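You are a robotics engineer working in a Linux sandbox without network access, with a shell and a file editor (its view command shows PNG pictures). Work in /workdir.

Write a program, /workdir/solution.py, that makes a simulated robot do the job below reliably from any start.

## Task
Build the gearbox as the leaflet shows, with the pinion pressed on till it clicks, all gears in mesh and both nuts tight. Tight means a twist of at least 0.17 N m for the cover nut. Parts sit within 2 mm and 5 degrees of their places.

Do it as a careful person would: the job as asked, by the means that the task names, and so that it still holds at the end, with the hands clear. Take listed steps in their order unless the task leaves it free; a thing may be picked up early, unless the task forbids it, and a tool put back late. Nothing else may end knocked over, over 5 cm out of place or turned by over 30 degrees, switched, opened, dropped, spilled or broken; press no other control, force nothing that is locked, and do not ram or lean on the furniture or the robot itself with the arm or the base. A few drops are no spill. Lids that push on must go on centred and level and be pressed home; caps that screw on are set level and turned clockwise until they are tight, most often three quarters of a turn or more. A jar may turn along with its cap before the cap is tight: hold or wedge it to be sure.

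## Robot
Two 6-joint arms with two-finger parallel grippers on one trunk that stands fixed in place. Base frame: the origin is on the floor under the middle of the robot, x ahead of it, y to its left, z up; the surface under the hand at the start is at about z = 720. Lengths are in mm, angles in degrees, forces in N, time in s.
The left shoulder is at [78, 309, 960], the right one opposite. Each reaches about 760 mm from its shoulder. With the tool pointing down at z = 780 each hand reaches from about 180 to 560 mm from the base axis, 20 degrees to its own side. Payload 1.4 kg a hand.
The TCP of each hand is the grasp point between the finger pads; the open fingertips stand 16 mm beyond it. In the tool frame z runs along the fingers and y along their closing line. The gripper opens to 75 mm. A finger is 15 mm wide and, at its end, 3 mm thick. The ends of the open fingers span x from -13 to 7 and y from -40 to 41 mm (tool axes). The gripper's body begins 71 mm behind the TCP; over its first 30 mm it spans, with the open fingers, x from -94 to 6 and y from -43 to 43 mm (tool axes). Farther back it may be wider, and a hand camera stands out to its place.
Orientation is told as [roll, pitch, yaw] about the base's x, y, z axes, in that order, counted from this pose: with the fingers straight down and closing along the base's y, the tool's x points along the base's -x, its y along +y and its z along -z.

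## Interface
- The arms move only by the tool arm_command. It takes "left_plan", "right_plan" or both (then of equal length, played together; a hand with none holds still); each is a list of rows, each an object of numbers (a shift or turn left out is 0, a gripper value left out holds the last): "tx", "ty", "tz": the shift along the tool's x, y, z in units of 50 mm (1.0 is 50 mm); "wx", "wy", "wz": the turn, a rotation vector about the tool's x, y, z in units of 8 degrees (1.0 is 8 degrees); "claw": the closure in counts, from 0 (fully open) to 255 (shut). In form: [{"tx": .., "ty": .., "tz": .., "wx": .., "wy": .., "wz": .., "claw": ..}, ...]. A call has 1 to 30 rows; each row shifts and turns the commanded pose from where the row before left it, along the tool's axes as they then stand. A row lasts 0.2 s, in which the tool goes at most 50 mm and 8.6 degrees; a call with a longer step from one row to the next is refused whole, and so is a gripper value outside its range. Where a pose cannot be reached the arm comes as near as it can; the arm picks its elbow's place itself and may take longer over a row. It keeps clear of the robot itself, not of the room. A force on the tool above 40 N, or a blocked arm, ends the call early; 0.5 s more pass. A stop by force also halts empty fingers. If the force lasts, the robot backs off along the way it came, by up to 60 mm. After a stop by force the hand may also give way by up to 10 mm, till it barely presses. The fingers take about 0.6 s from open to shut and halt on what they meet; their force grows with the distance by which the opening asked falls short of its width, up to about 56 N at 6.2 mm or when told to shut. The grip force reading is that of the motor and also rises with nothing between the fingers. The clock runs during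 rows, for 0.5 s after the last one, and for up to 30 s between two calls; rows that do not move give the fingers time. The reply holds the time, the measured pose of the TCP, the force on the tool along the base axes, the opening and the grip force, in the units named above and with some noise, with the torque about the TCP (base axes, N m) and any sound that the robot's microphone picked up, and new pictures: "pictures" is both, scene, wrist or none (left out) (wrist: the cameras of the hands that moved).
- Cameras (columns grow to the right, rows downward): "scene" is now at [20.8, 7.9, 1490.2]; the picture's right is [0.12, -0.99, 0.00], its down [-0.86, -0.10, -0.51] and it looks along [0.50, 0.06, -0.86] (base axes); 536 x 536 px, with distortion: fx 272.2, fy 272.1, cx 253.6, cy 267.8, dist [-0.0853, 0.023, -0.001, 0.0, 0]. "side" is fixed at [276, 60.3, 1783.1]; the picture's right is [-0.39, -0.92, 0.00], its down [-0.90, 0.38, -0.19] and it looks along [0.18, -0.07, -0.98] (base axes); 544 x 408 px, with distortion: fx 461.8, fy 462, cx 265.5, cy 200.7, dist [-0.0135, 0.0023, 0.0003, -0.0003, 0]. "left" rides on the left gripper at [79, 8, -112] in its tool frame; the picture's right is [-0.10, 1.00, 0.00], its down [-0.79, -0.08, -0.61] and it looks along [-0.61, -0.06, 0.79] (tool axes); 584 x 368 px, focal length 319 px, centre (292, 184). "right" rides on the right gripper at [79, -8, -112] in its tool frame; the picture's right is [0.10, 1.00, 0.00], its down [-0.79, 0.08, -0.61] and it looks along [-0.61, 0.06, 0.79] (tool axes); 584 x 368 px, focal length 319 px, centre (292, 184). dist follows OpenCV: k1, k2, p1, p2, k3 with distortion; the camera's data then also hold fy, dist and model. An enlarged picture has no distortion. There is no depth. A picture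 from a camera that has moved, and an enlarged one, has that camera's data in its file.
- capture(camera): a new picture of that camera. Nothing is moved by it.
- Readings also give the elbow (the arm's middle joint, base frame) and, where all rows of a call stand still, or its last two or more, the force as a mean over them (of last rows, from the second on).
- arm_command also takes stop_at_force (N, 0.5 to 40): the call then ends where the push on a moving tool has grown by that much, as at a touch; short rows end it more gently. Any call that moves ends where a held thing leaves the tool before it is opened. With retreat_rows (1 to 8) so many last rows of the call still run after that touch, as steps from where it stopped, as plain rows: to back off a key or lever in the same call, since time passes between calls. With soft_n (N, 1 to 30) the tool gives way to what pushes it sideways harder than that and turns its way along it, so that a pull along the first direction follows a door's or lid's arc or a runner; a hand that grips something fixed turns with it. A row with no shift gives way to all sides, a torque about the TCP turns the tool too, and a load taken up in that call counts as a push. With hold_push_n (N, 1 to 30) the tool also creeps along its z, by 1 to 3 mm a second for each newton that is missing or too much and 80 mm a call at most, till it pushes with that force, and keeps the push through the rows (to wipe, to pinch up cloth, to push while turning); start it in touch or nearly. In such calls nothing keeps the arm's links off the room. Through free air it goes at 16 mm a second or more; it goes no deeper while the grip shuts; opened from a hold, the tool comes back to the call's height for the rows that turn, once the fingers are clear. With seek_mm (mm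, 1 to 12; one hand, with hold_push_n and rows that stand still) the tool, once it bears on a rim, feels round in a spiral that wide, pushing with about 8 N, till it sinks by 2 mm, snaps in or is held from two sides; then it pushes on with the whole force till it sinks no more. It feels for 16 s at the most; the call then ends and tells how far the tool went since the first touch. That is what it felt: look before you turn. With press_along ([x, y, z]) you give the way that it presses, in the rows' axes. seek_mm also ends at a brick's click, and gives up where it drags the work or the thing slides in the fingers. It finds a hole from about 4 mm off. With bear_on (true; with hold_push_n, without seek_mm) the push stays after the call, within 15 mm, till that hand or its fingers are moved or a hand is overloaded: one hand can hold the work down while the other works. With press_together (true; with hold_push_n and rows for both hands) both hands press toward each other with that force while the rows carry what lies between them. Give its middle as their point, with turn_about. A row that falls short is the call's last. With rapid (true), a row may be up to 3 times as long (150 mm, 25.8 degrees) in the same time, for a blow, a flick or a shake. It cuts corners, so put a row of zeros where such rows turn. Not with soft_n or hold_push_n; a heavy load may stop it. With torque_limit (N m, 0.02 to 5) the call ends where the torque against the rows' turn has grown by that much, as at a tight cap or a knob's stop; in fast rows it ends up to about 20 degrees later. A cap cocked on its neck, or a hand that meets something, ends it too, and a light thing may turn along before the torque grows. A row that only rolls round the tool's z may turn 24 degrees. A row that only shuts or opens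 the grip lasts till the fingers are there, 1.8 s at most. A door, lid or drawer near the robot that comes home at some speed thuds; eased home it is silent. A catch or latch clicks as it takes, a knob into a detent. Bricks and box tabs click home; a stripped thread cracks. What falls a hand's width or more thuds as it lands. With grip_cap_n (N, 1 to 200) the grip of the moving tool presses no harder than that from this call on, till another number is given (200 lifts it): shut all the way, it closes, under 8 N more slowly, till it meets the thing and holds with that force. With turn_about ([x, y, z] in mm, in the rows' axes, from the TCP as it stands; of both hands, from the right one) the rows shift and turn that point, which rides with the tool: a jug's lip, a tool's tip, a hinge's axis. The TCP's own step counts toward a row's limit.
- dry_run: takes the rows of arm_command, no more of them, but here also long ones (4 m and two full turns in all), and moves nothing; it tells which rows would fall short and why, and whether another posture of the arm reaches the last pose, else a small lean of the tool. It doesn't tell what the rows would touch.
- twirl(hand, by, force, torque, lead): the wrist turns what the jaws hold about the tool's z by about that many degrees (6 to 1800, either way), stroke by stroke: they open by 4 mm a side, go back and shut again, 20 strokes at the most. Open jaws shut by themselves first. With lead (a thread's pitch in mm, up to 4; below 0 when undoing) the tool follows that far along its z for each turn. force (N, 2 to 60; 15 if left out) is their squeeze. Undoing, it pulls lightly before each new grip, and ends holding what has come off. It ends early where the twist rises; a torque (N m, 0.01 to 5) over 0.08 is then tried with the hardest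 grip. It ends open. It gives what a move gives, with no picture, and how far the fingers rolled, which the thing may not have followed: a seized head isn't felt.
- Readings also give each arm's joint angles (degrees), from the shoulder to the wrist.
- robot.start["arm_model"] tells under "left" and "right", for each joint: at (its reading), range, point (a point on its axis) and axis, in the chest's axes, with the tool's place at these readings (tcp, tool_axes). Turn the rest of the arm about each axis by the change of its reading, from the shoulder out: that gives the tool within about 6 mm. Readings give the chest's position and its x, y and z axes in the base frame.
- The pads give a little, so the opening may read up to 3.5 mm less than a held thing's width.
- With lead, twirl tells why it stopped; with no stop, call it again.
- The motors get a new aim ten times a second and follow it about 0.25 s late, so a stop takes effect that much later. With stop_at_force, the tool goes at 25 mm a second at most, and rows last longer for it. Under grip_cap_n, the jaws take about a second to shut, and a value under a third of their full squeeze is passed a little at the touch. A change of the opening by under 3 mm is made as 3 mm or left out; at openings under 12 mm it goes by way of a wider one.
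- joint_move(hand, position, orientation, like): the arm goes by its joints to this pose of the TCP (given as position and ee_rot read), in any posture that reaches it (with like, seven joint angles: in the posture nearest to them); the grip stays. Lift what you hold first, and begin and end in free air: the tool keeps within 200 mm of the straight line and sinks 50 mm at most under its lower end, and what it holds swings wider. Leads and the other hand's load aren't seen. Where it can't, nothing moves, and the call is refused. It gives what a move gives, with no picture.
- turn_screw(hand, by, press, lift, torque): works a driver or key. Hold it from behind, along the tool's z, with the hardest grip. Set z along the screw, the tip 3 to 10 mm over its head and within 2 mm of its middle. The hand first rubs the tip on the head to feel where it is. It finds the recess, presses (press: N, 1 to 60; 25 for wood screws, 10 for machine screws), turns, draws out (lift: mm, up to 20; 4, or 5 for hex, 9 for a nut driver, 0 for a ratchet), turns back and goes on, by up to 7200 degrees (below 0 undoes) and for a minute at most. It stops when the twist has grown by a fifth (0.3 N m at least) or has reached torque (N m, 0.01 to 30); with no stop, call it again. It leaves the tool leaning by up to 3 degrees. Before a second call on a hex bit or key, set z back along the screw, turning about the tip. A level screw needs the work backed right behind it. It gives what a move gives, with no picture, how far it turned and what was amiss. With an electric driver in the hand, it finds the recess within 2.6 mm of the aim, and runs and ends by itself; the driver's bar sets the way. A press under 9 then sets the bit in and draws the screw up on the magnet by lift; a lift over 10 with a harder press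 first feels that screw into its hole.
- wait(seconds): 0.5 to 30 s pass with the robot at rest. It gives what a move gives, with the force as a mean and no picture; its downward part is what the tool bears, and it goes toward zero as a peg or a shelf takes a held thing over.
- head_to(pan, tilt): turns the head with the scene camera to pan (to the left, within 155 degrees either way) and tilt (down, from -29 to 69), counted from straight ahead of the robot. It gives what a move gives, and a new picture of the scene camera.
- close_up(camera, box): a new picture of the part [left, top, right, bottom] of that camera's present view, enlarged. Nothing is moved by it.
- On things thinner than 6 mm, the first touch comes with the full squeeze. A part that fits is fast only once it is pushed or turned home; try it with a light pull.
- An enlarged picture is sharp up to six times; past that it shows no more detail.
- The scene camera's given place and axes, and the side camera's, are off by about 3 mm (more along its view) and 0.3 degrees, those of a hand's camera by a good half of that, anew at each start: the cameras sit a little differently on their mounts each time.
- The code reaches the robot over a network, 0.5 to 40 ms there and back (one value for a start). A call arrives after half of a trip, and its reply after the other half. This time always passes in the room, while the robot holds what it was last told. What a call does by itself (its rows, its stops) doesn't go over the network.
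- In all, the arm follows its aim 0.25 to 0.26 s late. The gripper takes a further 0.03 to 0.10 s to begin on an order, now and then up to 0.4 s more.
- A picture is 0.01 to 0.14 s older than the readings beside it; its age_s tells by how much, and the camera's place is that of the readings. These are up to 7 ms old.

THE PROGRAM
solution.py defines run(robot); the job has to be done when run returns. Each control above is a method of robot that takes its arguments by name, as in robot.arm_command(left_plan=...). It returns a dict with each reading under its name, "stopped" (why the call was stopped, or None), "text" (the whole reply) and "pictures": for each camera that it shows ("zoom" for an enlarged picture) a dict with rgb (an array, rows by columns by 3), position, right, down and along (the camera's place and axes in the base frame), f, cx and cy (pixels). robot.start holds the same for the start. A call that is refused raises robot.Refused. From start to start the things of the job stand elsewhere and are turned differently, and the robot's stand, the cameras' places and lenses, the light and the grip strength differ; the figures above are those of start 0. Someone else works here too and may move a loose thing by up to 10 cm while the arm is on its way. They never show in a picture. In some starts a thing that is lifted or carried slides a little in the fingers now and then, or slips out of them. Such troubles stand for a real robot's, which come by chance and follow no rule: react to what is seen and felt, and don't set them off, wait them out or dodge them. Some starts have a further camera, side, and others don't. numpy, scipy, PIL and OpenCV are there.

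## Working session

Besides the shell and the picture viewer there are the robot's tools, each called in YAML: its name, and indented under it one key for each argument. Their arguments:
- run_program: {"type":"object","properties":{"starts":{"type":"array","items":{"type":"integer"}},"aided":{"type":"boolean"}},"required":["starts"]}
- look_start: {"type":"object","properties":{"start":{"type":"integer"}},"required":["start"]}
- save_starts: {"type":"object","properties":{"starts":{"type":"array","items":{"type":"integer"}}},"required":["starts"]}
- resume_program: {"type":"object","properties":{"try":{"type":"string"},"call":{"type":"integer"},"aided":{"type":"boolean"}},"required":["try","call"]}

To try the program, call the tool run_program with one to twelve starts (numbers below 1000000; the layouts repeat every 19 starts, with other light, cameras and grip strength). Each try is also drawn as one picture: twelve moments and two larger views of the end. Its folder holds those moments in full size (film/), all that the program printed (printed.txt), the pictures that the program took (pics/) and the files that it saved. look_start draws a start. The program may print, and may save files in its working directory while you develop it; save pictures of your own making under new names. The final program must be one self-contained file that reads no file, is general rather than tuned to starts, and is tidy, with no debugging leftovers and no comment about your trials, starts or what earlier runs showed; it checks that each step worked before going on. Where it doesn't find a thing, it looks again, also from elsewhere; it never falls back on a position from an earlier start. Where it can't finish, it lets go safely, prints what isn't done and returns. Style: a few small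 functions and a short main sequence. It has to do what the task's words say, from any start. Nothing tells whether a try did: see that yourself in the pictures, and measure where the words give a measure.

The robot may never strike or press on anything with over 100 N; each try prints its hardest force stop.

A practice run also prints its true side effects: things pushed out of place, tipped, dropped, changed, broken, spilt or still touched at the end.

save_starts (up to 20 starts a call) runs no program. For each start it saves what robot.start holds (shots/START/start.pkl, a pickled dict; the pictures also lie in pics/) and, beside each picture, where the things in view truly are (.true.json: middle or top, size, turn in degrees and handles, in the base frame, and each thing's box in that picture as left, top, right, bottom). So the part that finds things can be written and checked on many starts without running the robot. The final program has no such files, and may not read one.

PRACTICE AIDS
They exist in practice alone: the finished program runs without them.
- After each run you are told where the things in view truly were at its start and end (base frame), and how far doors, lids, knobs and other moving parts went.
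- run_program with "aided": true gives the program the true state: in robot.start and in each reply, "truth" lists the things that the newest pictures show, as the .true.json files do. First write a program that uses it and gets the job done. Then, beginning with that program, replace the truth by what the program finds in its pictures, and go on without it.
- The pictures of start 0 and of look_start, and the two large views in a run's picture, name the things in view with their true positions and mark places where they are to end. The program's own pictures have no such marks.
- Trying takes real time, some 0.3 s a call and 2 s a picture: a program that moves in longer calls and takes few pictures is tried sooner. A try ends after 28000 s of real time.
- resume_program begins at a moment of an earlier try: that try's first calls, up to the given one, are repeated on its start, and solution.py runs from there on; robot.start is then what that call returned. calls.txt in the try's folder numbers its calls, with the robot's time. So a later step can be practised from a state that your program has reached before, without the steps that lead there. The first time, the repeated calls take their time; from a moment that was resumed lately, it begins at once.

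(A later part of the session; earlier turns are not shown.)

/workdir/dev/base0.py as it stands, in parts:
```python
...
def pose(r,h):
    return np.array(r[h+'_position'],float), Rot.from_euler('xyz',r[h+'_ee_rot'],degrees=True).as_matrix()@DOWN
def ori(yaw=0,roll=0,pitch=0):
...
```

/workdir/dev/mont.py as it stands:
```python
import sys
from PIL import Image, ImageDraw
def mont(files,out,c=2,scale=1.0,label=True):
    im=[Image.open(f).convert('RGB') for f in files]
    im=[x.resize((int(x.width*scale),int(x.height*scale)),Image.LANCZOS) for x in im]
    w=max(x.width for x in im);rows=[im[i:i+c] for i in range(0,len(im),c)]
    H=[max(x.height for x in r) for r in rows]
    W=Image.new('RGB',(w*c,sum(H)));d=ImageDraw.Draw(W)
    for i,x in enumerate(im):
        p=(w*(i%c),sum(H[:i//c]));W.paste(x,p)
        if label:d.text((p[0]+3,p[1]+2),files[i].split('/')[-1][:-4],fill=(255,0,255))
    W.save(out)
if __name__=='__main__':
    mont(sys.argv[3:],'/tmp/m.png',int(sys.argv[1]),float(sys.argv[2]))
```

View /tmp/m.png

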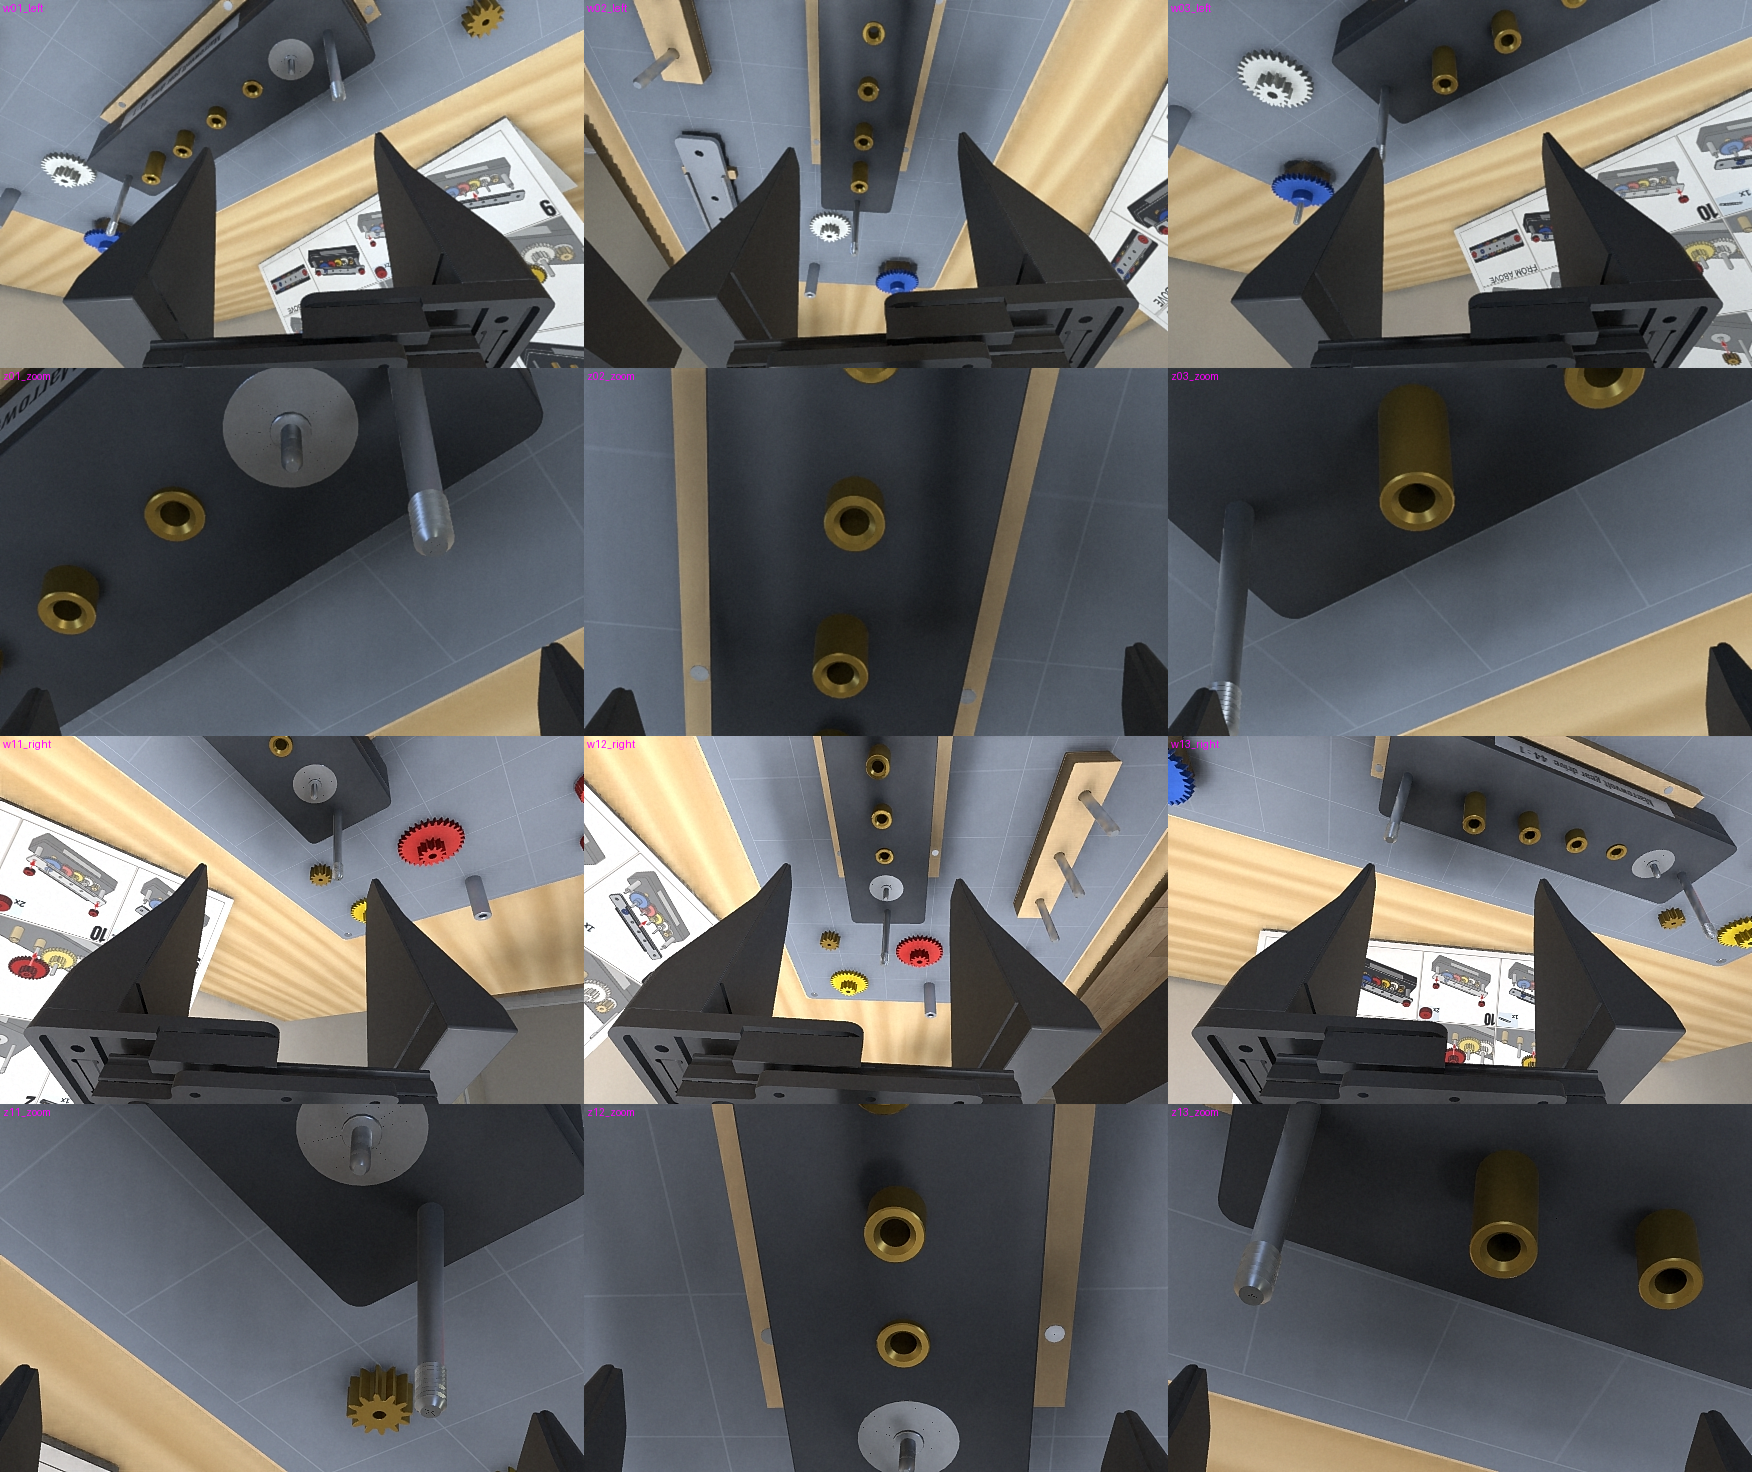

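```bash
cd /workdir/runs/004_start12; python3 /workdir/dev/mont.py 3 1 z05_zoom.png z06_zoom.png z07_zoom.png z08_zoom.png z09_zoom.png z10_zoom.png z14_zoom.png z15_zoom.png w15_right.png w17_right.png w18_right.png w10_left.png
```

```text
(no output)
```

View /tmp/m.png

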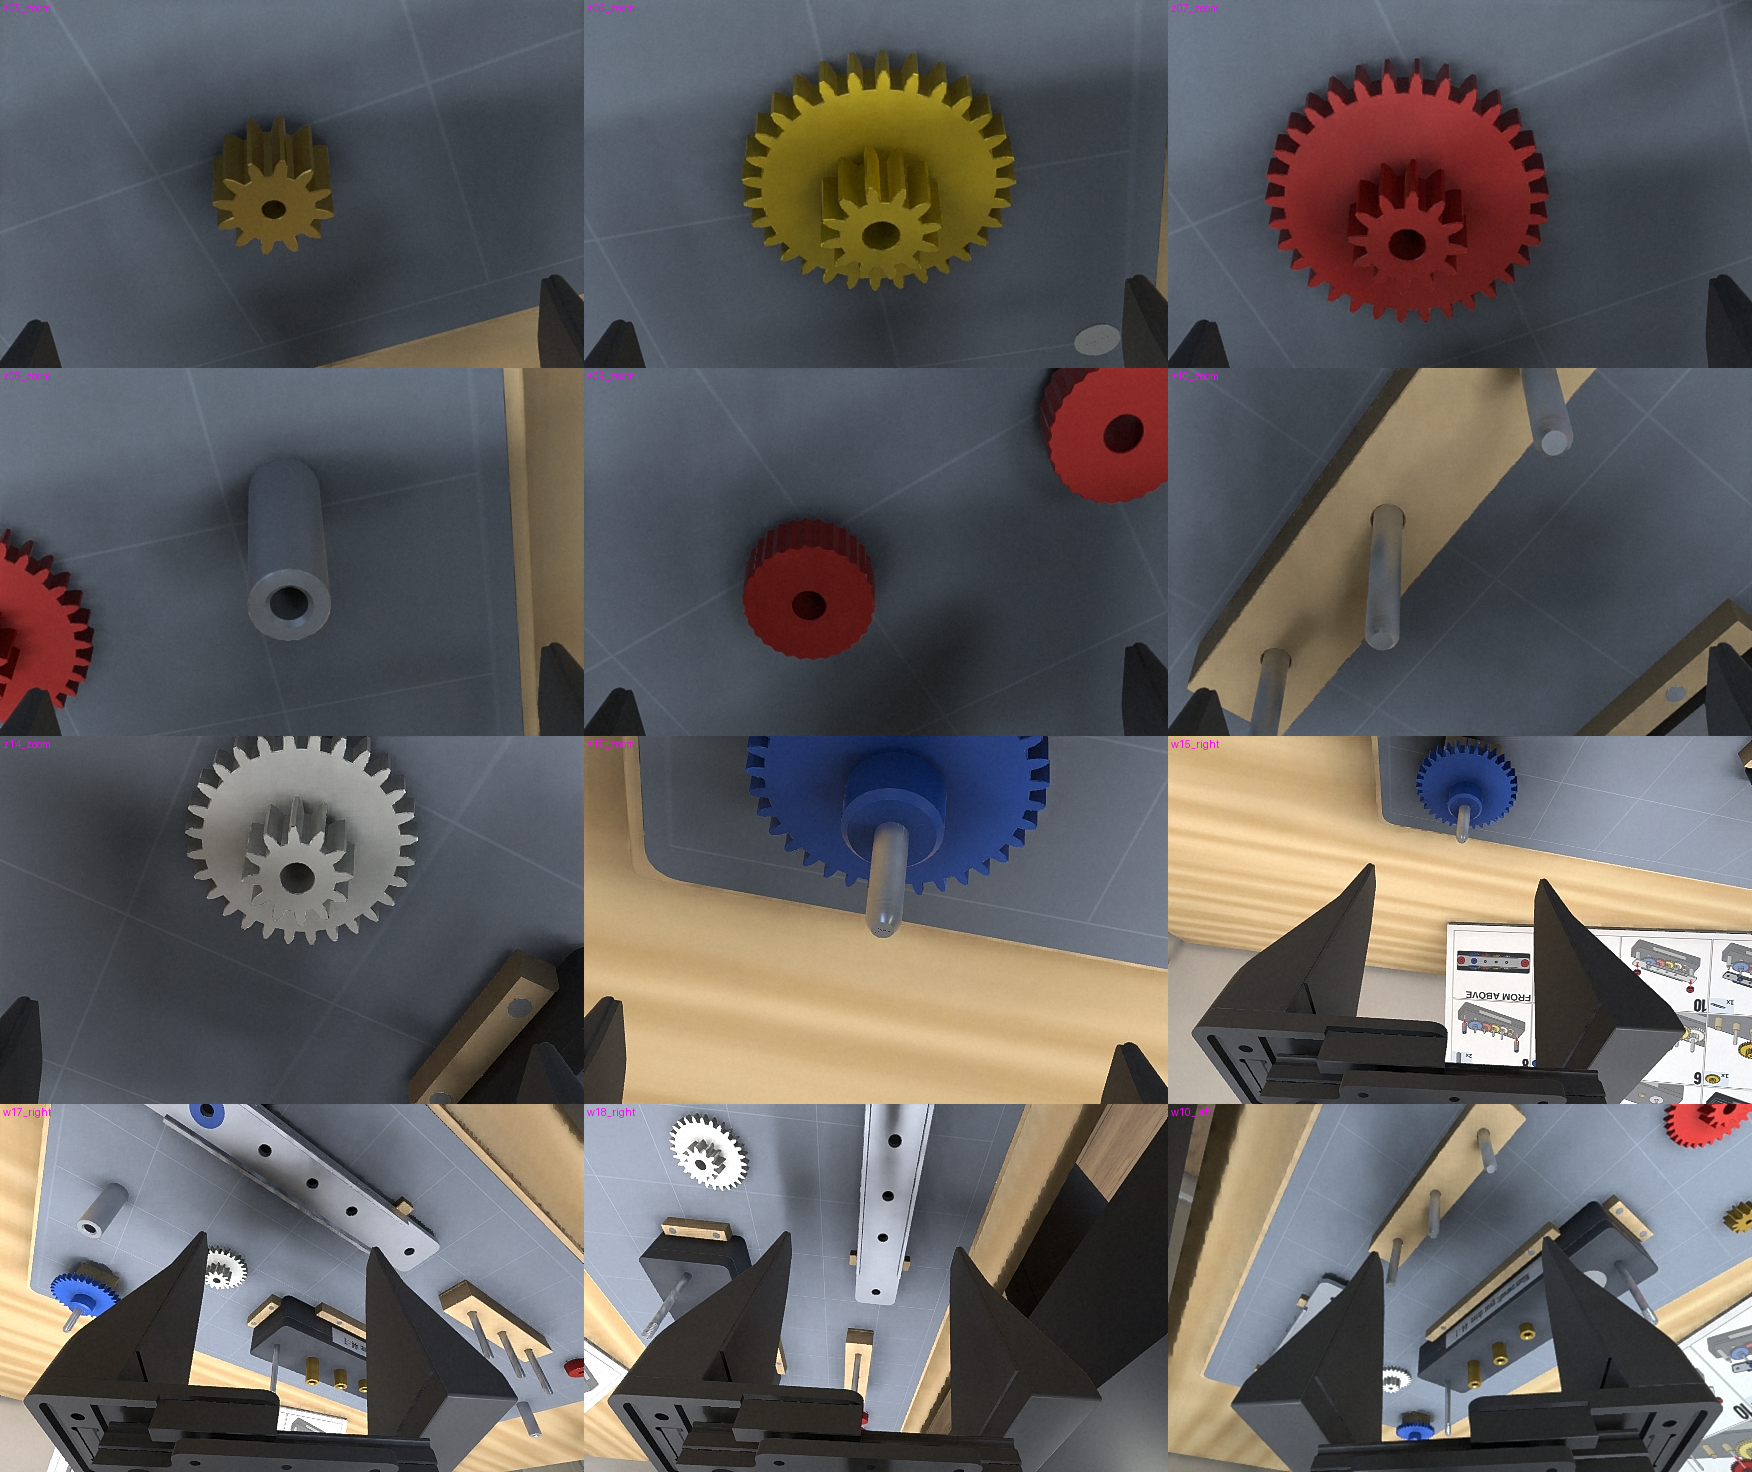

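```bash
cd /workdir/runs/004_start12; cat > /workdir/dev/ortho.py <<'E'
import pickle,numpy as np,cv2,sys
def proj(p,P):
    d=P-p['position'];z=d@p['along']
    return np.stack([p['cx']+p['f']*(d@p['right'])/z,p['cy']+p['f']*(d@p['down'])/z],-1)
B=np.array([357,-10,0.]);k=2.5
xs=np.arange(185,-185,-1/k);ys=np.arange(330,-330,-1/k)
X,Y=np.meshgrid(xs,ys,indexing='ij');P=np.stack([X,Y,np.full_like(X,740)],-1)+B
out=np.zeros(X.shape+(3,),np.uint8);best=np.full(X.shape,1e9)
for i in range(1,13):
    p=pickle.load(open(f's{i}_zoom.pkl','rb'));u=proj(p,P).astype(np.float32)
    w=cv2.remap(p['rgb'],u[...,0]-.5,u[...,1]-.5,cv2.INTER_CUBIC);d=np.abs(u-268).max(-1);m=(d<best)&(d<266)
    out[m]=w[m];best[m]=d[m]
for x in range(-150,151,50):
    cv2.putText(out,str(x),(2,int((185-x)*k)),0,.5,(255,0,255));cv2.line(out,(0,int((185-x)*k)),(40,int((185-x)*k)),(255,0,255))
for y in range(-300,301,50):
    cv2.putText(out,str(y),(int((330-y)*k),14),0,.5,(255,0,255));cv2.line(out,(int((330-y)*k),0),(int((330-y)*k),40),(255,0,255))
cv2.imwrite('/tmp/o.png',out[...,::-1])
E
python3 /workdir/dev/ortho.py
```

```text
(no output)
```

View /tmp/o.png

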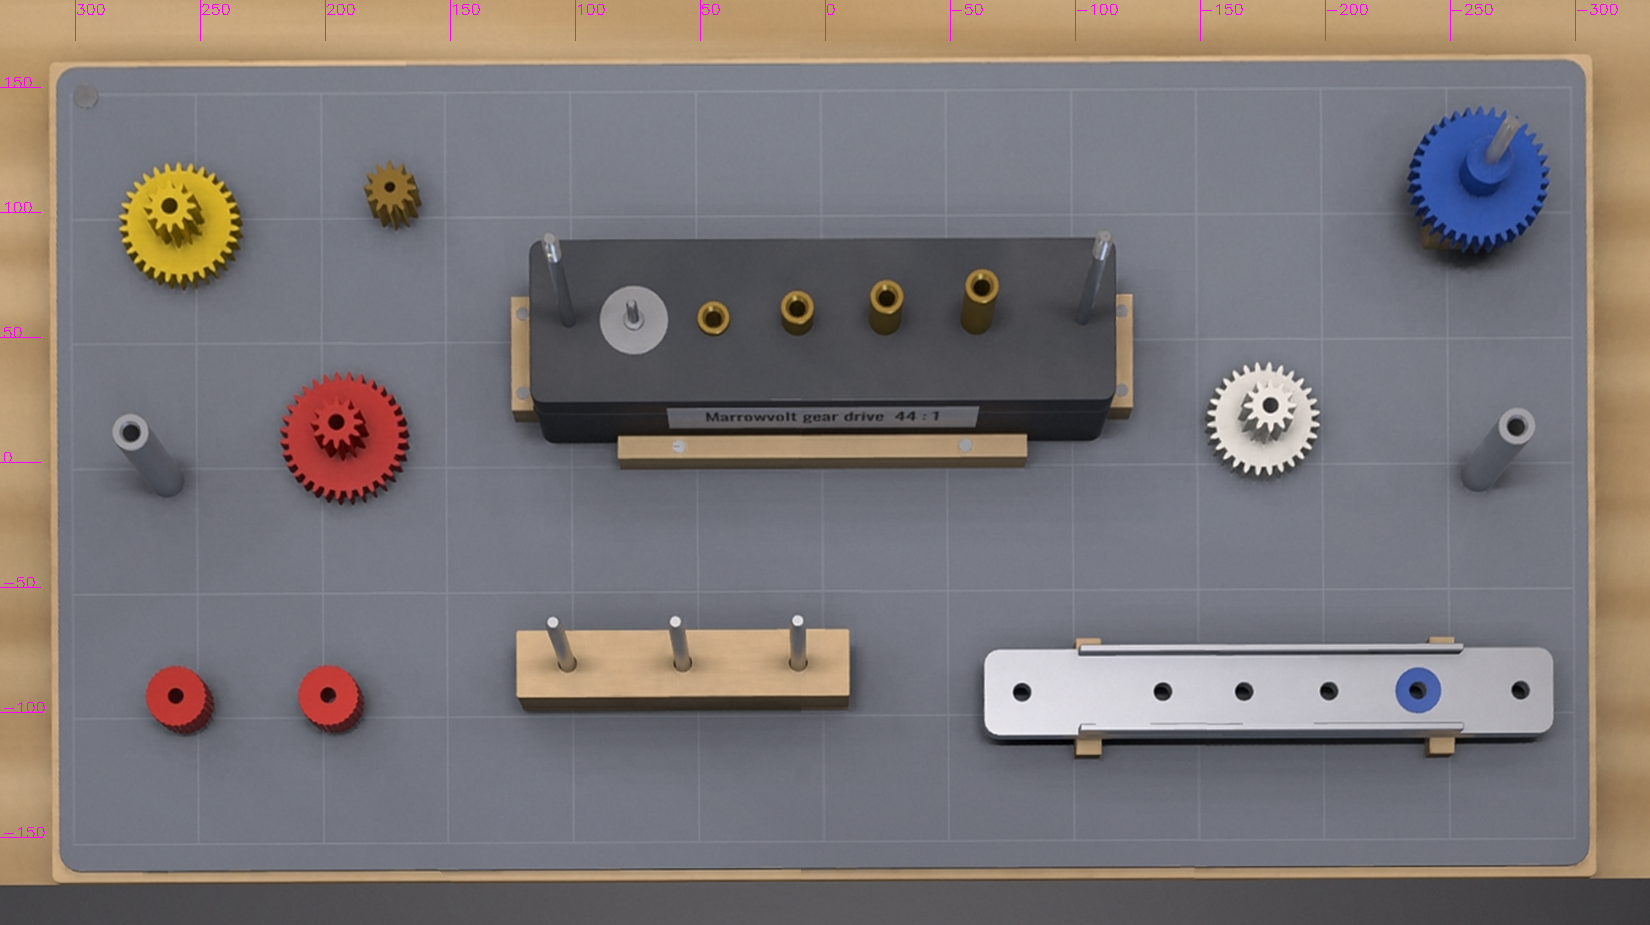

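```bash
cd /workdir/dev; cat > vis0.py <<'E'
import numpy as np, cv2, pickle
from scipy.spatial.transform import Rotation as Rot
from scipy.ndimage import gaussian_filter1d
def frame(t=(0,0,0),R=np.eye(3)):
    T=np.eye(4);T[:3,:3]=R;T[:3,3]=t;return T
def twist(d): return frame(d[:3],Rot.from_rotvec(d[3:],degrees=True).as_matrix())
def apply(T,P): return np.asarray(P,float)@T[:3,:3].T+T[:3,3]
inv=np.linalg.inv
LIGHT=np.array([1,1,1])/3;WARM=np.array([1,0,-1.]);RED=np.array([1,-.5,-.5]);YEL=np.array([.5,.5,-1])
def circle(r,x=0,y=0,n=24):
    a=np.arange(n)*2*np.pi/n;return np.c_[x+r*np.cos(a),y+r*np.sin(a)]
def box(x,y,hx,hy,r=0.01):
    o=[]
    for k,(sx,sy) in enumerate([(1,1),(-1,1),(-1,-1),(1,-1)]):
        a=np.radians(90*k+np.linspace(0,90,5 if r>.1 else 1));o.append(np.c_[x+sx*(hx-r)+r*np.cos(a),y+sy*(hy-r)+r*np.sin(a)])
    return np.vstack(o)
def camframe(p): return frame(p['position'],Rot.from_matrix(np.array([p['right'],p['down'],p['along']]).T).as_matrix())
def project(p,Q): return Q[...,:2]/np.maximum(Q[...,2:],1)*p['f']+[p['cx']-.5,p['cy']-.5]
def along(a,b,step,n=None):
    n=n or max(1,int(round(np.linalg.norm(b-a)/step)));s=(np.arange(n)[:,None]+.5)/n
    return a+s*(b-a),np.tile((b-a)/np.linalg.norm(b-a),(n,1))
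def hidden(P,C,s,margin=0):
    o=s['o'];e=np.roll(o,-1,0)-o;n=np.c_[e[:,1],-e[:,0]];n/=np.linalg.norm(n,axis=1)[:,None]
    N=np.vstack([np.c_[n,np.zeros(len(n))],[0,0,1],[0,0,-1]]);d=np.r_[(n*o).sum(1)+margin,s['z1']-.05,-s['z0']]
    a=P@N.T-d;b=C@N.T-d
    t=a/np.where(np.abs(a-b)<1e-9,1e-9,a-b)
    en=np.where(a>0,t,0).max(1);le=np.where(b>0,t,1).min(1)
    return ~((a>0)&(b>0)).any(1)&(en<le)
def profiles(pic,u,nrm,ch,K,wid):
    k=np.arange(-K-2,K+3,1.);tan=np.c_[-nrm[:,1],nrm[:,0]];img=pic['rgb'].astype(np.float32);acc=0
    for w in np.linspace(-1,1,5):
        m=(u[:,None]+k[None,:,None]*nrm[:,None]+(w*wid[:,None]*tan)[:,None]).astype(np.float32)
        acc=acc+cv2.remap(img,m[...,0],m[...,1],cv2.INTER_LINEAR,borderMode=cv2.BORDER_REPLICATE)/5
    return np.einsum('nkc,nc->nk',acc,ch)/(acc.mean(2).mean(1,keepdims=True)+20)
E
cat > t1.py <<'E'
from vis0 import *
d='../runs/004_start12/'
p=pickle.load(open(d+'w02_left.pkl','rb'));z=pickle.load(open(d+'z02_zoom.pkl','rb'))
print({k:v for k,v in p.items() if k not in('rgb','reply')},{k:v for k,v in z.items() if k not in('rgb','reply')})
for a,b in(('w02_left','z02_zoom'),('w12_right','z12_zoom'),('w06_left','z06_zoom')):
  p=pickle.load(open(d+a+'.pkl','rb'));z=pickle.load(open(d+b+'.pkl','rb'))
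  s=p['f']/z['f'];g=lambda x:cv2.cvtColor(x,7).astype(np.float32)
  M=np.float32([[s,0,p['cx']-z['cx']*s],[0,s,p['cy']-z['cy']*s]])
  M0=M.copy();cv2.findTransformECC(cv2.GaussianBlur(g(z['rgb']),(0,0),1.5),g(p['rgb']),M,cv2.MOTION_AFFINE,(3,100,1e-6),None,1)
  print((M-M0)@[292,184,1],(M-M0)[:,:2].ravel(), 'expected for +.5 convention',.5*s-.5)
from PIL import Image
im=[]
for n in('w02_left','w06_left','w12_right','w09_left'):
    p=pickle.load(open(d+n+'.pkl','rb'));g=p['rgb'].astype(np.float32).mean(2)
    r=(cv2.GaussianBlur(g,(0,0),.7)/cv2.GaussianBlur(g,(0,0),3)-1)*1500+128
    im.append(np.clip(r,0,255).astype(np.uint8))
cv2.imwrite('/tmp/m.png',np.vstack([np.hstack(im[:2]),np.hstack(im[2:])]))
E
python3 t1.py
```

```text
{'position': array([391.1,  89.8, 961. ]), 'right': array([0.9987, 0.0429, 0.0257]), 'down': array([ 0.0098, -0.6722,  0.7404]), 'along': array([ 0.049 , -0.7392, -0.6717]), 'f': 319.3, 'cx': 292.0, 'cy': 184.0, 'age_s': 0.032} {'position': array([391.1,  89.8, 961. ]), 'right': array([0.9987, 0.0428, 0.0257]), 'down': array([ 0.0097, -0.6722,  0.7404]), 'along': array([ 0.049 , -0.7392, -0.6717]), 'f': 955.4, 'cx': 293.5, 'cy': 430.8, 'age_s': 0.045}
[-0.29891371 -0.30659609] [-3.4576654e-04 -5.1402480e-05 -2.6042838e-04  5.2168965e-04] expected for +.5 convention -0.3328972158258321
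[-0.2850044  -0.27011547] [ 4.4822693e-05 -1.6700066e-04  8.2156112e-05 -2.3561716e-04] expected for +.5 convention -0.3328972158258321
[-0.34404538 -0.26754598] [-4.7415495e-05  1.1966614e-04  1.0542821e-04  1.3741851e-04] expected for +.5 convention -0.3328972158258321
```

View /tmp/m.png

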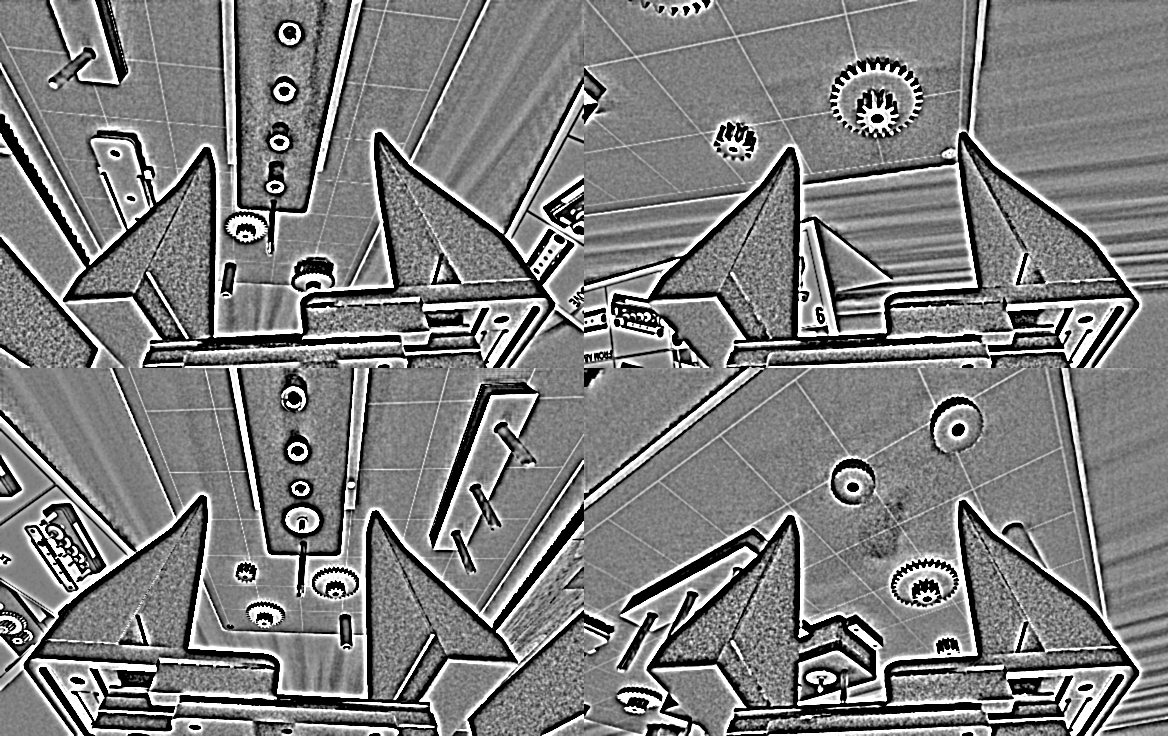

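```bash
cd /workdir/dev; cat > vis0.py <<'E'
import numpy as np, cv2, pickle
from collections import namedtuple
from scipy.spatial.transform import Rotation as Rot
from scipy.ndimage import gaussian_filter1d
inv=np.linalg.inv
def frame(t=(0,0,0),R=np.eye(3)):
    T=np.eye(4);T[:3,:3]=R;T[:3,3]=t;return T
def twist(d): return frame(d[:3],Rot.from_rotvec(d[3:],degrees=True).as_matrix())
def untwist(T): return np.r_[T[:3,3],Rot.from_matrix(T[:3,:3]).as_rotvec(degrees=True)]
def apply(T,P): return np.asarray(P,float)@T[:3,:3].T+T[:3,3]
def unit(v): return v/np.maximum(np.linalg.norm(v,axis=-1,keepdims=True),1e-9)
LIGHT=np.array([1,1,1])/3;WARM=np.array([1,0,-1.]);RED=np.array([1,-.5,-.5]);YEL=np.array([.5,.5,-1])
STEP,EITHER,RIDGE=0,1,2
Solid=namedtuple('Solid','outline z0 z1 tint kind',defaults=[STEP])
def circle(r,x=0,y=0,n=32):
    a=np.arange(n)*2*np.pi/n;return np.c_[x+r*np.cos(a),y+r*np.sin(a)]
def box(x,y,hx,hy,r=0):
    o=[]
    for k,(sx,sy) in enumerate([(1,1),(-1,1),(-1,-1),(1,-1)]):
        a=np.radians(90*k+np.linspace(0,90,5 if r else 1));o.append(np.c_[x+sx*(hx-r)+r*np.cos(a),y+sy*(hy-r)+r*np.sin(a)])
    return np.vstack(o)
def camframe(p): return frame(p['position'],Rot.from_matrix(np.array([p['right'],p['down'],p['along']]).T).as_matrix())
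def project(p,Q): return Q[...,:2]/np.maximum(Q[...,2:],1)*p['f']+[p['cx']-.5,p['cy']-.5]
def strokes(a,b,tint,kind,step):
    """rows: point, half tangent, tint, kind"""
    n=np.maximum(1,np.round(np.linalg.norm(b-a,axis=1)/step)).astype(int);i=np.repeat(np.arange(len(n)),n)
    s=(np.arange(len(i))-np.repeat(np.cumsum(n)-n,n)+.5)/n[i];d=(b-a)[i]
    return np.c_[a[i]+s[:,None]*d,d/n[i,None]*.4,np.broadcast_to(tint,a.shape)[i],np.full(len(i),kind)]
def edges(s,eye,step):
    a=s.outline;b=np.roll(a,-1,0);lift=lambda o,z:np.c_[o,np.full(len(o),z)]
    e=b-a;front=e[:,1]*(eye[0]-a[:,0])-e[:,0]*(eye[1]-a[:,1])>0
    flip=front[:,None]&(s.z1>s.z0)&(s.tint.sum()<-.5)
    out=[strokes(lift(a,s.z1),lift(b,s.z1),np.where(flip,-s.tint,s.tint),s.kind,step)]
    if s.z1-s.z0>3 and len(a)<=32:
        down=front&~np.roll(front,1);up=~front&np.roll(front,1)
        out+=[strokes(lift(a[down],s.z1),lift(a[down],s.z0),s.tint,s.kind,step/2),strokes(lift(a[up],s.z0),lift(a[up],s.z1),s.tint,s.kind,step/2)]
    return np.vstack(out)
def hidden(P,eye,s,margin=0):
    o=s.outline
    if len(o)>32:o=circle(np.linalg.norm(o-o.mean(0),axis=1).max(),*o.mean(0))
    e=np.roll(o,-1,0)-o;n=unit(np.c_[e[:,1],-e[:,0]])
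    N=np.vstack([np.c_[n,np.zeros(len(n))],[0,0,1],[0,0,-1]]);d=np.r_[(n*o).sum(1)+margin,s.z1-.2,-s.z0]
    a=P@N.T-d;b=eye@N.T-d
    t=a/np.where(np.abs(a-b)<1e-9,1e-9,a-b)
    return ~((a>0)&(b>0)).any(1)&(np.where(a>0,t,0).max(1)<np.where(b>0,t,1).min(1))
def grid(step=10):
    xs,ys=np.arange(-150,151,50.),np.arange(-300,301,50.)
    a=np.array([[x,-300,0] for x in xs]+[[-150,y,0] for y in ys]);b=np.array([[x,300,0] for x in xs]+[[150,y,0] for y in ys])
    return strokes(a,b,LIGHT,RIDGE,step)
def marks(solids,eye,step=8,extra=()):
    M=[edges(s,eye,step) for s in solids]+list(extra);own=np.concatenate([np.full(len(m),i) for i,m in enumerate(M)]);M=np.vstack(M);keep=np.ones(len(M),bool)
    for i,s in enumerate(solids):
        if s.z1>s.z0: keep&=(own==i)|~hidden(M[:,:3],eye,s,.3)
    return M[keep],own[keep]
def hand_mask(pic,u,T_cam_tool,width):
    Ti=inv(T_cam_tool);m=np.zeros(len(u),bool)
    return m
def responses(pic,u,n,half,M,K,gap):
    k=np.arange(-K-gap,K+gap+1.);img=pic['rgb'].astype(np.float32);acc=0
    for w in np.linspace(-1,1,5):
        m=(u[:,None]+k[None,:,None]*n[:,None]+w*half[:,None]).astype(np.float32)
        acc=acc+cv2.remap(img,m[...,0],m[...,1],cv2.INTER_LINEAR,borderMode=cv2.BORDER_REPLICATE)/5
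    v=gaussian_filter1d(np.einsum('nkc,nc->nk',acc,M[:,6:9]),.6,axis=1);lum=gaussian_filter1d(acc.mean(2),2,axis=1)[:,gap:-gap]+15
    at=lambda j:v[:,gap+j:v.shape[1]-gap+j]
    step=(at(-1)-at(1))/lum/.12;ridge=(2*at(0)-at(-gap)-at(gap)-.5*np.abs(at(-gap)-at(gap)))/lum/.04
    return np.choose(M[:,9:].astype(int),[step,np.abs(step)*1.5,ridge])
def linearise(pic,T,M,pivot):
    Q=apply(T,M[:,:3]);u=project(pic,Q);half=project(pic,apply(T,M[:,:3]+M[:,3:6]))-u
    n=unit(half)[:,::-1]*[-1,1]
    g=np.c_[n,-(n*Q[:,:2]).sum(1)/Q[:,2]]*(pic['f']/Q[:,2:])@T[:3,:3]
    return u,n,half,np.c_[g,np.radians(np.cross(M[:,:3]-pivot,g))]
def in_view(pic,T,M,pad=3):
    Q=apply(T,M[:,:3]);u=project(pic,Q);h,w=pic['rgb'].shape[:2]
    return (Q[:,2]>30)&(u[:,0]>pad)&(u[:,0]<w-pad)&(u[:,1]>pad)&(u[:,1]<h-pad)
def about(pivot,d): return frame(pivot)@twist(d)@frame(-np.asarray(pivot))
def coarse(pic,T,M,sigma,pivot,gap=2):
    u,n,half,J=linearise(pic,T,M,pivot);spread=np.median(np.linalg.norm(J*sigma,axis=1))
    K=int(np.clip(3.5*spread,6,90));r=np.clip(responses(pic,u,n,half,M,K,gap)-.3,0,1)
    rng=np.random.default_rng(0);D=rng.normal(size=(1500,6))*sigma;rows=np.arange(len(M))
    for it in range(10):
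        blur=max(.8,spread*.25*.7**it);S=gaussian_filter1d(r,blur,axis=1);S=np.sqrt(S+.02*S.max())
        S[:,[0,-1]]=S.mean(1,keepdims=True)
        score=S[rows,np.clip(np.rint(D@J.T+K).astype(int),0,2*K)].sum(1)
        score=(score-score.mean())/score.std()-.02*((D/sigma)**2).sum(1)
        top=D[np.argsort(-score)[:40]]
        D=np.vstack([top,top[rng.integers(40,size=500)]+.5*(top[rng.integers(40,size=500)]-top[rng.integers(40,size=500)])])
    return top[0]
def refine(pic,T,M,sigma,pivot,d=None,gap=2,reach=(5,3,2,2)):
    d=np.zeros(6) if d is None else d
    for K in reach:
        u,n,half,J=linearise(pic,T@about(pivot,d),M,pivot);r=responses(pic,u,n,half,M,K+1,gap);k=np.arange(-K,K+1)
        c=r[:,1:-1];peak=(c>=r[:,:-2])&(c>=r[:,2:]);j=np.argmax(np.where(peak,np.clip(c,0,4),0)*np.exp(-.5*(k/K)**2),1);i=np.arange(len(M))
        lo,mid,hi=r[i,j],r[i,j+1],r[i,j+2];off=k[j]+np.clip(.5*(hi-lo)/np.maximum(2*mid-lo-hi,1e-6),-.5,.5)
        w0=np.clip(mid-.25,0,1)*peak[i,j];s=np.zeros(6)
        for scale in(K/2,K/3,max(K/5,.5)):
            res=off-J@s;w=w0/(1+(res/scale)**2)**2
            H=(J.T*w)@J/.7**2+np.diag(sigma**-2.);s=np.linalg.solve(H,(J.T*w)@off/.7**2-d/sigma**2)
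        d=d+s
    res=off-J@s
    return T@about(pivot,d),dict(d=d,cov=inv(H),u=u,n=n,off=off,w=w,w0=w0,res=res,good=(w0>.15)&(np.abs(res)<1),J=J)
def draw(pic,info,k=2):
    im=cv2.resize(pic['rgb'],None,fx=k,fy=k,interpolation=cv2.INTER_CUBIC)
    for u,g in zip(info['u'],info['good']):
        cv2.circle(im,tuple(np.int32(((u+.5)*k-.5)*8)),8,(0,255,0) if g else (255,0,255),-1,cv2.LINE_AA,3)
    return im
def load(f): return pickle.load(open(f,'rb'))
def sheet(ims,c,out='/tmp/m.png'):
    h=max(i.shape[0] for i in ims);w=max(i.shape[1] for i in ims);W=np.zeros((h*((len(ims)+c-1)//c),w*c,3),np.uint8)
    for i,x in enumerate(ims):W[h*(i//c):h*(i//c)+x.shape[0],w*(i%c):w*(i%c)+x.shape[1]]=x
    cv2.imwrite(out,W[...,::-1])
E
cat > t2.py <<'E'
from vis0 import *
import glob,time
np.set_printoptions(precision=2,suppress=True,linewidth=160)
G=dict(mx=161,my=306,hz=30,hx=31,hy=112,bx=4.5,bhx=4,bhy=81,bz=8,sy=116.5,shy=4,shx=23,rx=-85,ry=55,rhx=13,rhy=65,rz=14,dr=13,b1=32,b2=39,b3=46,b4=53,br=6,st=100,sr=3,stz=85)
def model(g):
    g=type('G',(),g);S=[Solid(box(0,0,g.mx,g.my,8),0,0,-WARM),Solid(box(40,0,g.hx,g.hy,6),0,g.hz,-LIGHT)]
    S+=[Solid(box(40+s*(40-g.bx),0,g.bhx,g.bhy),0,g.bz,WARM) for s in(1,-1)]+[Solid(box(40,s*g.sy,g.shx,g.shy),0,g.bz,WARM) for s in(1,-1)]
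    S+=[Solid(box(g.rx,g.ry,g.rhx,g.rhy),0,g.rz,WARM),Solid(circle(g.dr,40,72),g.hz+.3,g.hz+.3,LIGHT)]
    S+=[Solid(circle(g.br,40,y),g.hz,z,WARM) for y,z in((42,g.b1),(10.5,g.b2),(-22.5,g.b3),(-57,g.b4))]
    S+=[Solid(circle(g.sr,40,s*g.st),g.hz,g.stz,LIGHT,EITHER) for s in(1,-1)]
    return S
def fingers(pic,u):
    h=pic['rgb'].shape[0]
    v=(u-[pic['cx'],pic['cy']])*319.3/pic['f']+[292,184]
    m=v[:,1]>275
    for poly in([(205,120),(20,290),(222,290),(222,140)],[(375,125),(362,150),(362,290),(555,290)]):
        m|=np.array([cv2.pointPolygonTest(np.float32(poly),tuple(map(float,p)),False)>=0 for p in v])
    return m
B=frame([357,-10,740])
if __name__=='__main__':
  ims=[];out={}
  for f in sorted(glob.glob('../runs/004_start12/w*.pkl')):
    t0=time.time()
    p=load(f);h=f.split('_')[-1][:-4];T=inv(camframe(p))@B;tcp=apply(inv(B),p['reply'][h+'_position']);T0=T
    sig=np.array([8,8,8,3,3,3.])
    for it in range(2):
        M,own=marks(model(G),inv(T)[:3,3],8,[grid()]);k=in_view(p,T,M);M=M[k];M=M[~fingers(p,project(p,apply(T,M[:,:3])))]
        d=coarse(p,T,M,sig,tcp);T,info=refine(p,T,M,sig,tcp,d);sig=sig/3
    e=untwist(frame(-tcp)@inv(T)@T0@frame(tcp));out[f]=T
    print(f[-13:],e,len(M),info['good'].mean().round(2),np.sqrt(np.diag(info['cov'])),round(time.time()-t0,2))
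    ims.append(draw(p,info,1))
  sheet(ims[:12],3);pickle.dump(out,open('poses.pkl','wb'))
E
python3 t2.py
```

```text
Traceback (most recent call last):
  File "/workdir/dev/t2.py", line 24, in <module>
    p=load(f);h=f.split('_')[-1][:-4];T=inv(camframe(p))@B;tcp=apply(inv(B),p['reply'][h+'_position']);T0=T
                                                                            ~~~~~~~~~~^^^^^^^^^^^^^^^
KeyError: 'left_position'
```

View /tmp/m.png

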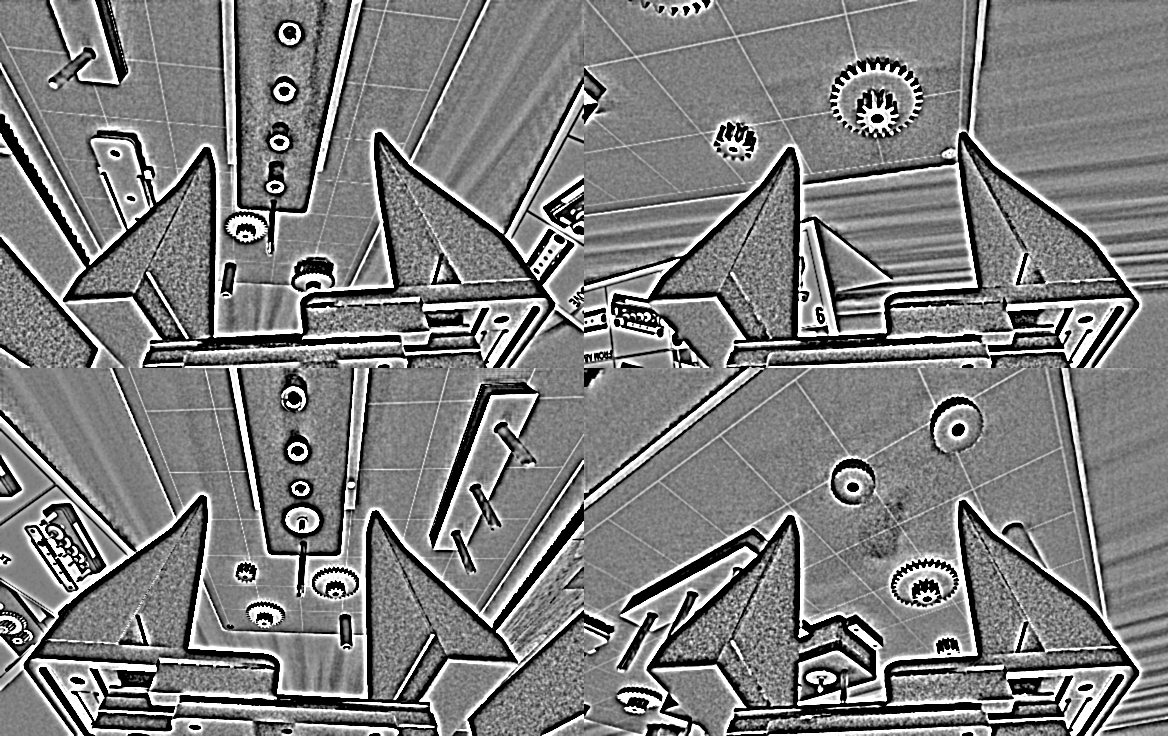

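```bash
cd /workdir/dev; cat > t3.py <<'E'
from vis0 import *
np.set_printoptions(precision=4,suppress=True,linewidth=160)
for h in('left','right'):
    A=[]
    for s in range(19):
        st=load(f'../shots/{s}/start.pkl');m=st['arm_model'][h]
        T=frame(np.array(m['tcp'])+[0,0,960],Rot.from_matrix(np.array(m['tool_axes']).T).as_matrix())
        A.append(inv(T)@camframe(st['pictures'][h]))
    print(np.mean(A,0),np.std(A,0).max(1),untwist(np.mean(A,0)));pickle.dump(np.mean(A,0),open(f'mount_{h}.pkl','wb'))
E
python3 t3.py; sed -i "s|tcp=apply(inv(B),p\['reply'\]\[h+'_position'\])|tcp=(inv(T)@inv(load(f'mount_{h}.pkl')))[:3,3]|" t2.py; python3 t2.py
```

```text
[[  -0.0974   -0.787    -0.6092   78.9334]
 [   0.9952   -0.077    -0.0595    7.6024]
 [  -0.0001   -0.6121    0.7908 -113.2049]
 [   0.        0.        0.        1.    ]] [0.2629 0.2247 0.1727 0.    ] [  78.9334    7.6024 -113.2049  -28.4486  -31.3582   91.7608]
[[   0.0975   -0.787    -0.6092   79.1774]
 [   0.9952    0.0771    0.0597   -7.9519]
 [  -0.0001   -0.6121    0.7908 -111.9828]
 [   0.        0.        0.        1.    ]] [0.6099 0.3876 0.1058 0.    ] [  79.1774   -7.9519 -111.9828  -30.5696  -27.7157   81.0961]
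/w01_left.pkl [  0.95  10.08 -10.03   1.85   1.12   3.68] 549 0.58 [0.14 0.11 0.18 0.05 0.06 0.04] 0.16
/w02_left.pkl [ 3.61 13.47 -5.08  3.37  1.75  3.79] 599 0.59 [0.11 0.18 0.14 0.07 0.04 0.04] 0.15
/w03_left.pkl [  4.16  13.38 -12.45   1.88   0.58   3.69] 373 0.61 [0.14 0.11 0.18 0.05 0.08 0.05] 0.1
/w04_left.pkl [  2.8    7.76 -11.02   3.02  -0.2    3.76] 498 0.71 [0.1  0.12 0.14 0.05 0.06 0.05] 0.13
/w05_left.pkl [ 0.45  3.1  -6.09  1.46  3.01  3.65] 222 0.73 [0.11 0.13 0.14 0.05 0.12 0.06] 0.07
/w06_left.pkl [ 0.06  0.68 -5.8   0.71  3.26  3.56] 144 0.91 [0.16 0.14 0.17 0.09 0.1  0.08] 0.05
/w07_left.pkl [ 1.7   5.79 -3.77  2.1   2.64  3.88] 271 0.72 [0.09 0.12 0.1  0.06 0.06 0.04] 0.08
/w08_left.pkl [ 0.64 -0.63 -4.63  2.47  2.35  3.53] 271 0.6 [0.19 0.24 0.39 0.13 0.13 0.07] 0.08
/w09_left.pkl [ 2.45  7.99 -3.8   2.4   2.23  3.78] 276 0.8 [0.09 0.13 0.12 0.07 0.08 0.03] 0.09
/w10_left.pkl [ 5.73 12.01 -4.69  3.28  1.35  3.75] 554 0.56 [0.14 0.14 0.15 0.07 0.06 0.03] 0.15
w11_right.pkl [ 0.74  4.38 -0.12 -1.25 -2.78 -0.39] 410 0.67 [0.2  0.17 0.18 0.06 0.05 0.05] 0.1
w12_right.pkl [-0.38  4.83 -0.41 -1.1  -2.63  0.51] 609 0.56 [0.12 0.13 0.16 0.04 0.04 0.04] 0.15
w13_right.pkl [-0.62  5.65 -2.41 -1.76 -3.72  0.11] 659 0.57 [0.13 0.12 0.16 0.04 0.05 0.05] 0.16
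w14_right.pkl [ 2.33  4.22 -0.27 -2.44 -2.72  0.53] 405 0.65 [0.15 0.15 0.17 0.05 0.1  0.04] 0.11
w15_right.pkl [ 2.05  2.83  3.79 -1.79 -1.49 -0.01] 140 0.91 [0.32 0.24 0.23 0.1  0.14 0.1 ] 0.05
w16_right.pkl [ 3.55  0.83  1.97 -1.83 -1.64  0.32] 346 0.67 [0.14 0.13 0.16 0.05 0.06 0.05] 0.09
w17_right.pkl [ 3.53  2.14  1.51 -1.4  -2.41  0.28] 500 0.63 [0.1  0.13 0.12 0.04 0.05 0.03] 0.12
w18_right.pkl [ 1.61  1.39  2.2  -1.23 -2.44  0.31] 412 0.73 [0.12 0.11 0.17 0.06 0.04 0.03] 0.11
w19_right.pkl [-0.74  3.64 -2.84 -1.05 -3.99 -0.06] 481 0.57 [0.19 0.18 0.33 0.07 0.07 0.07] 0.13
```

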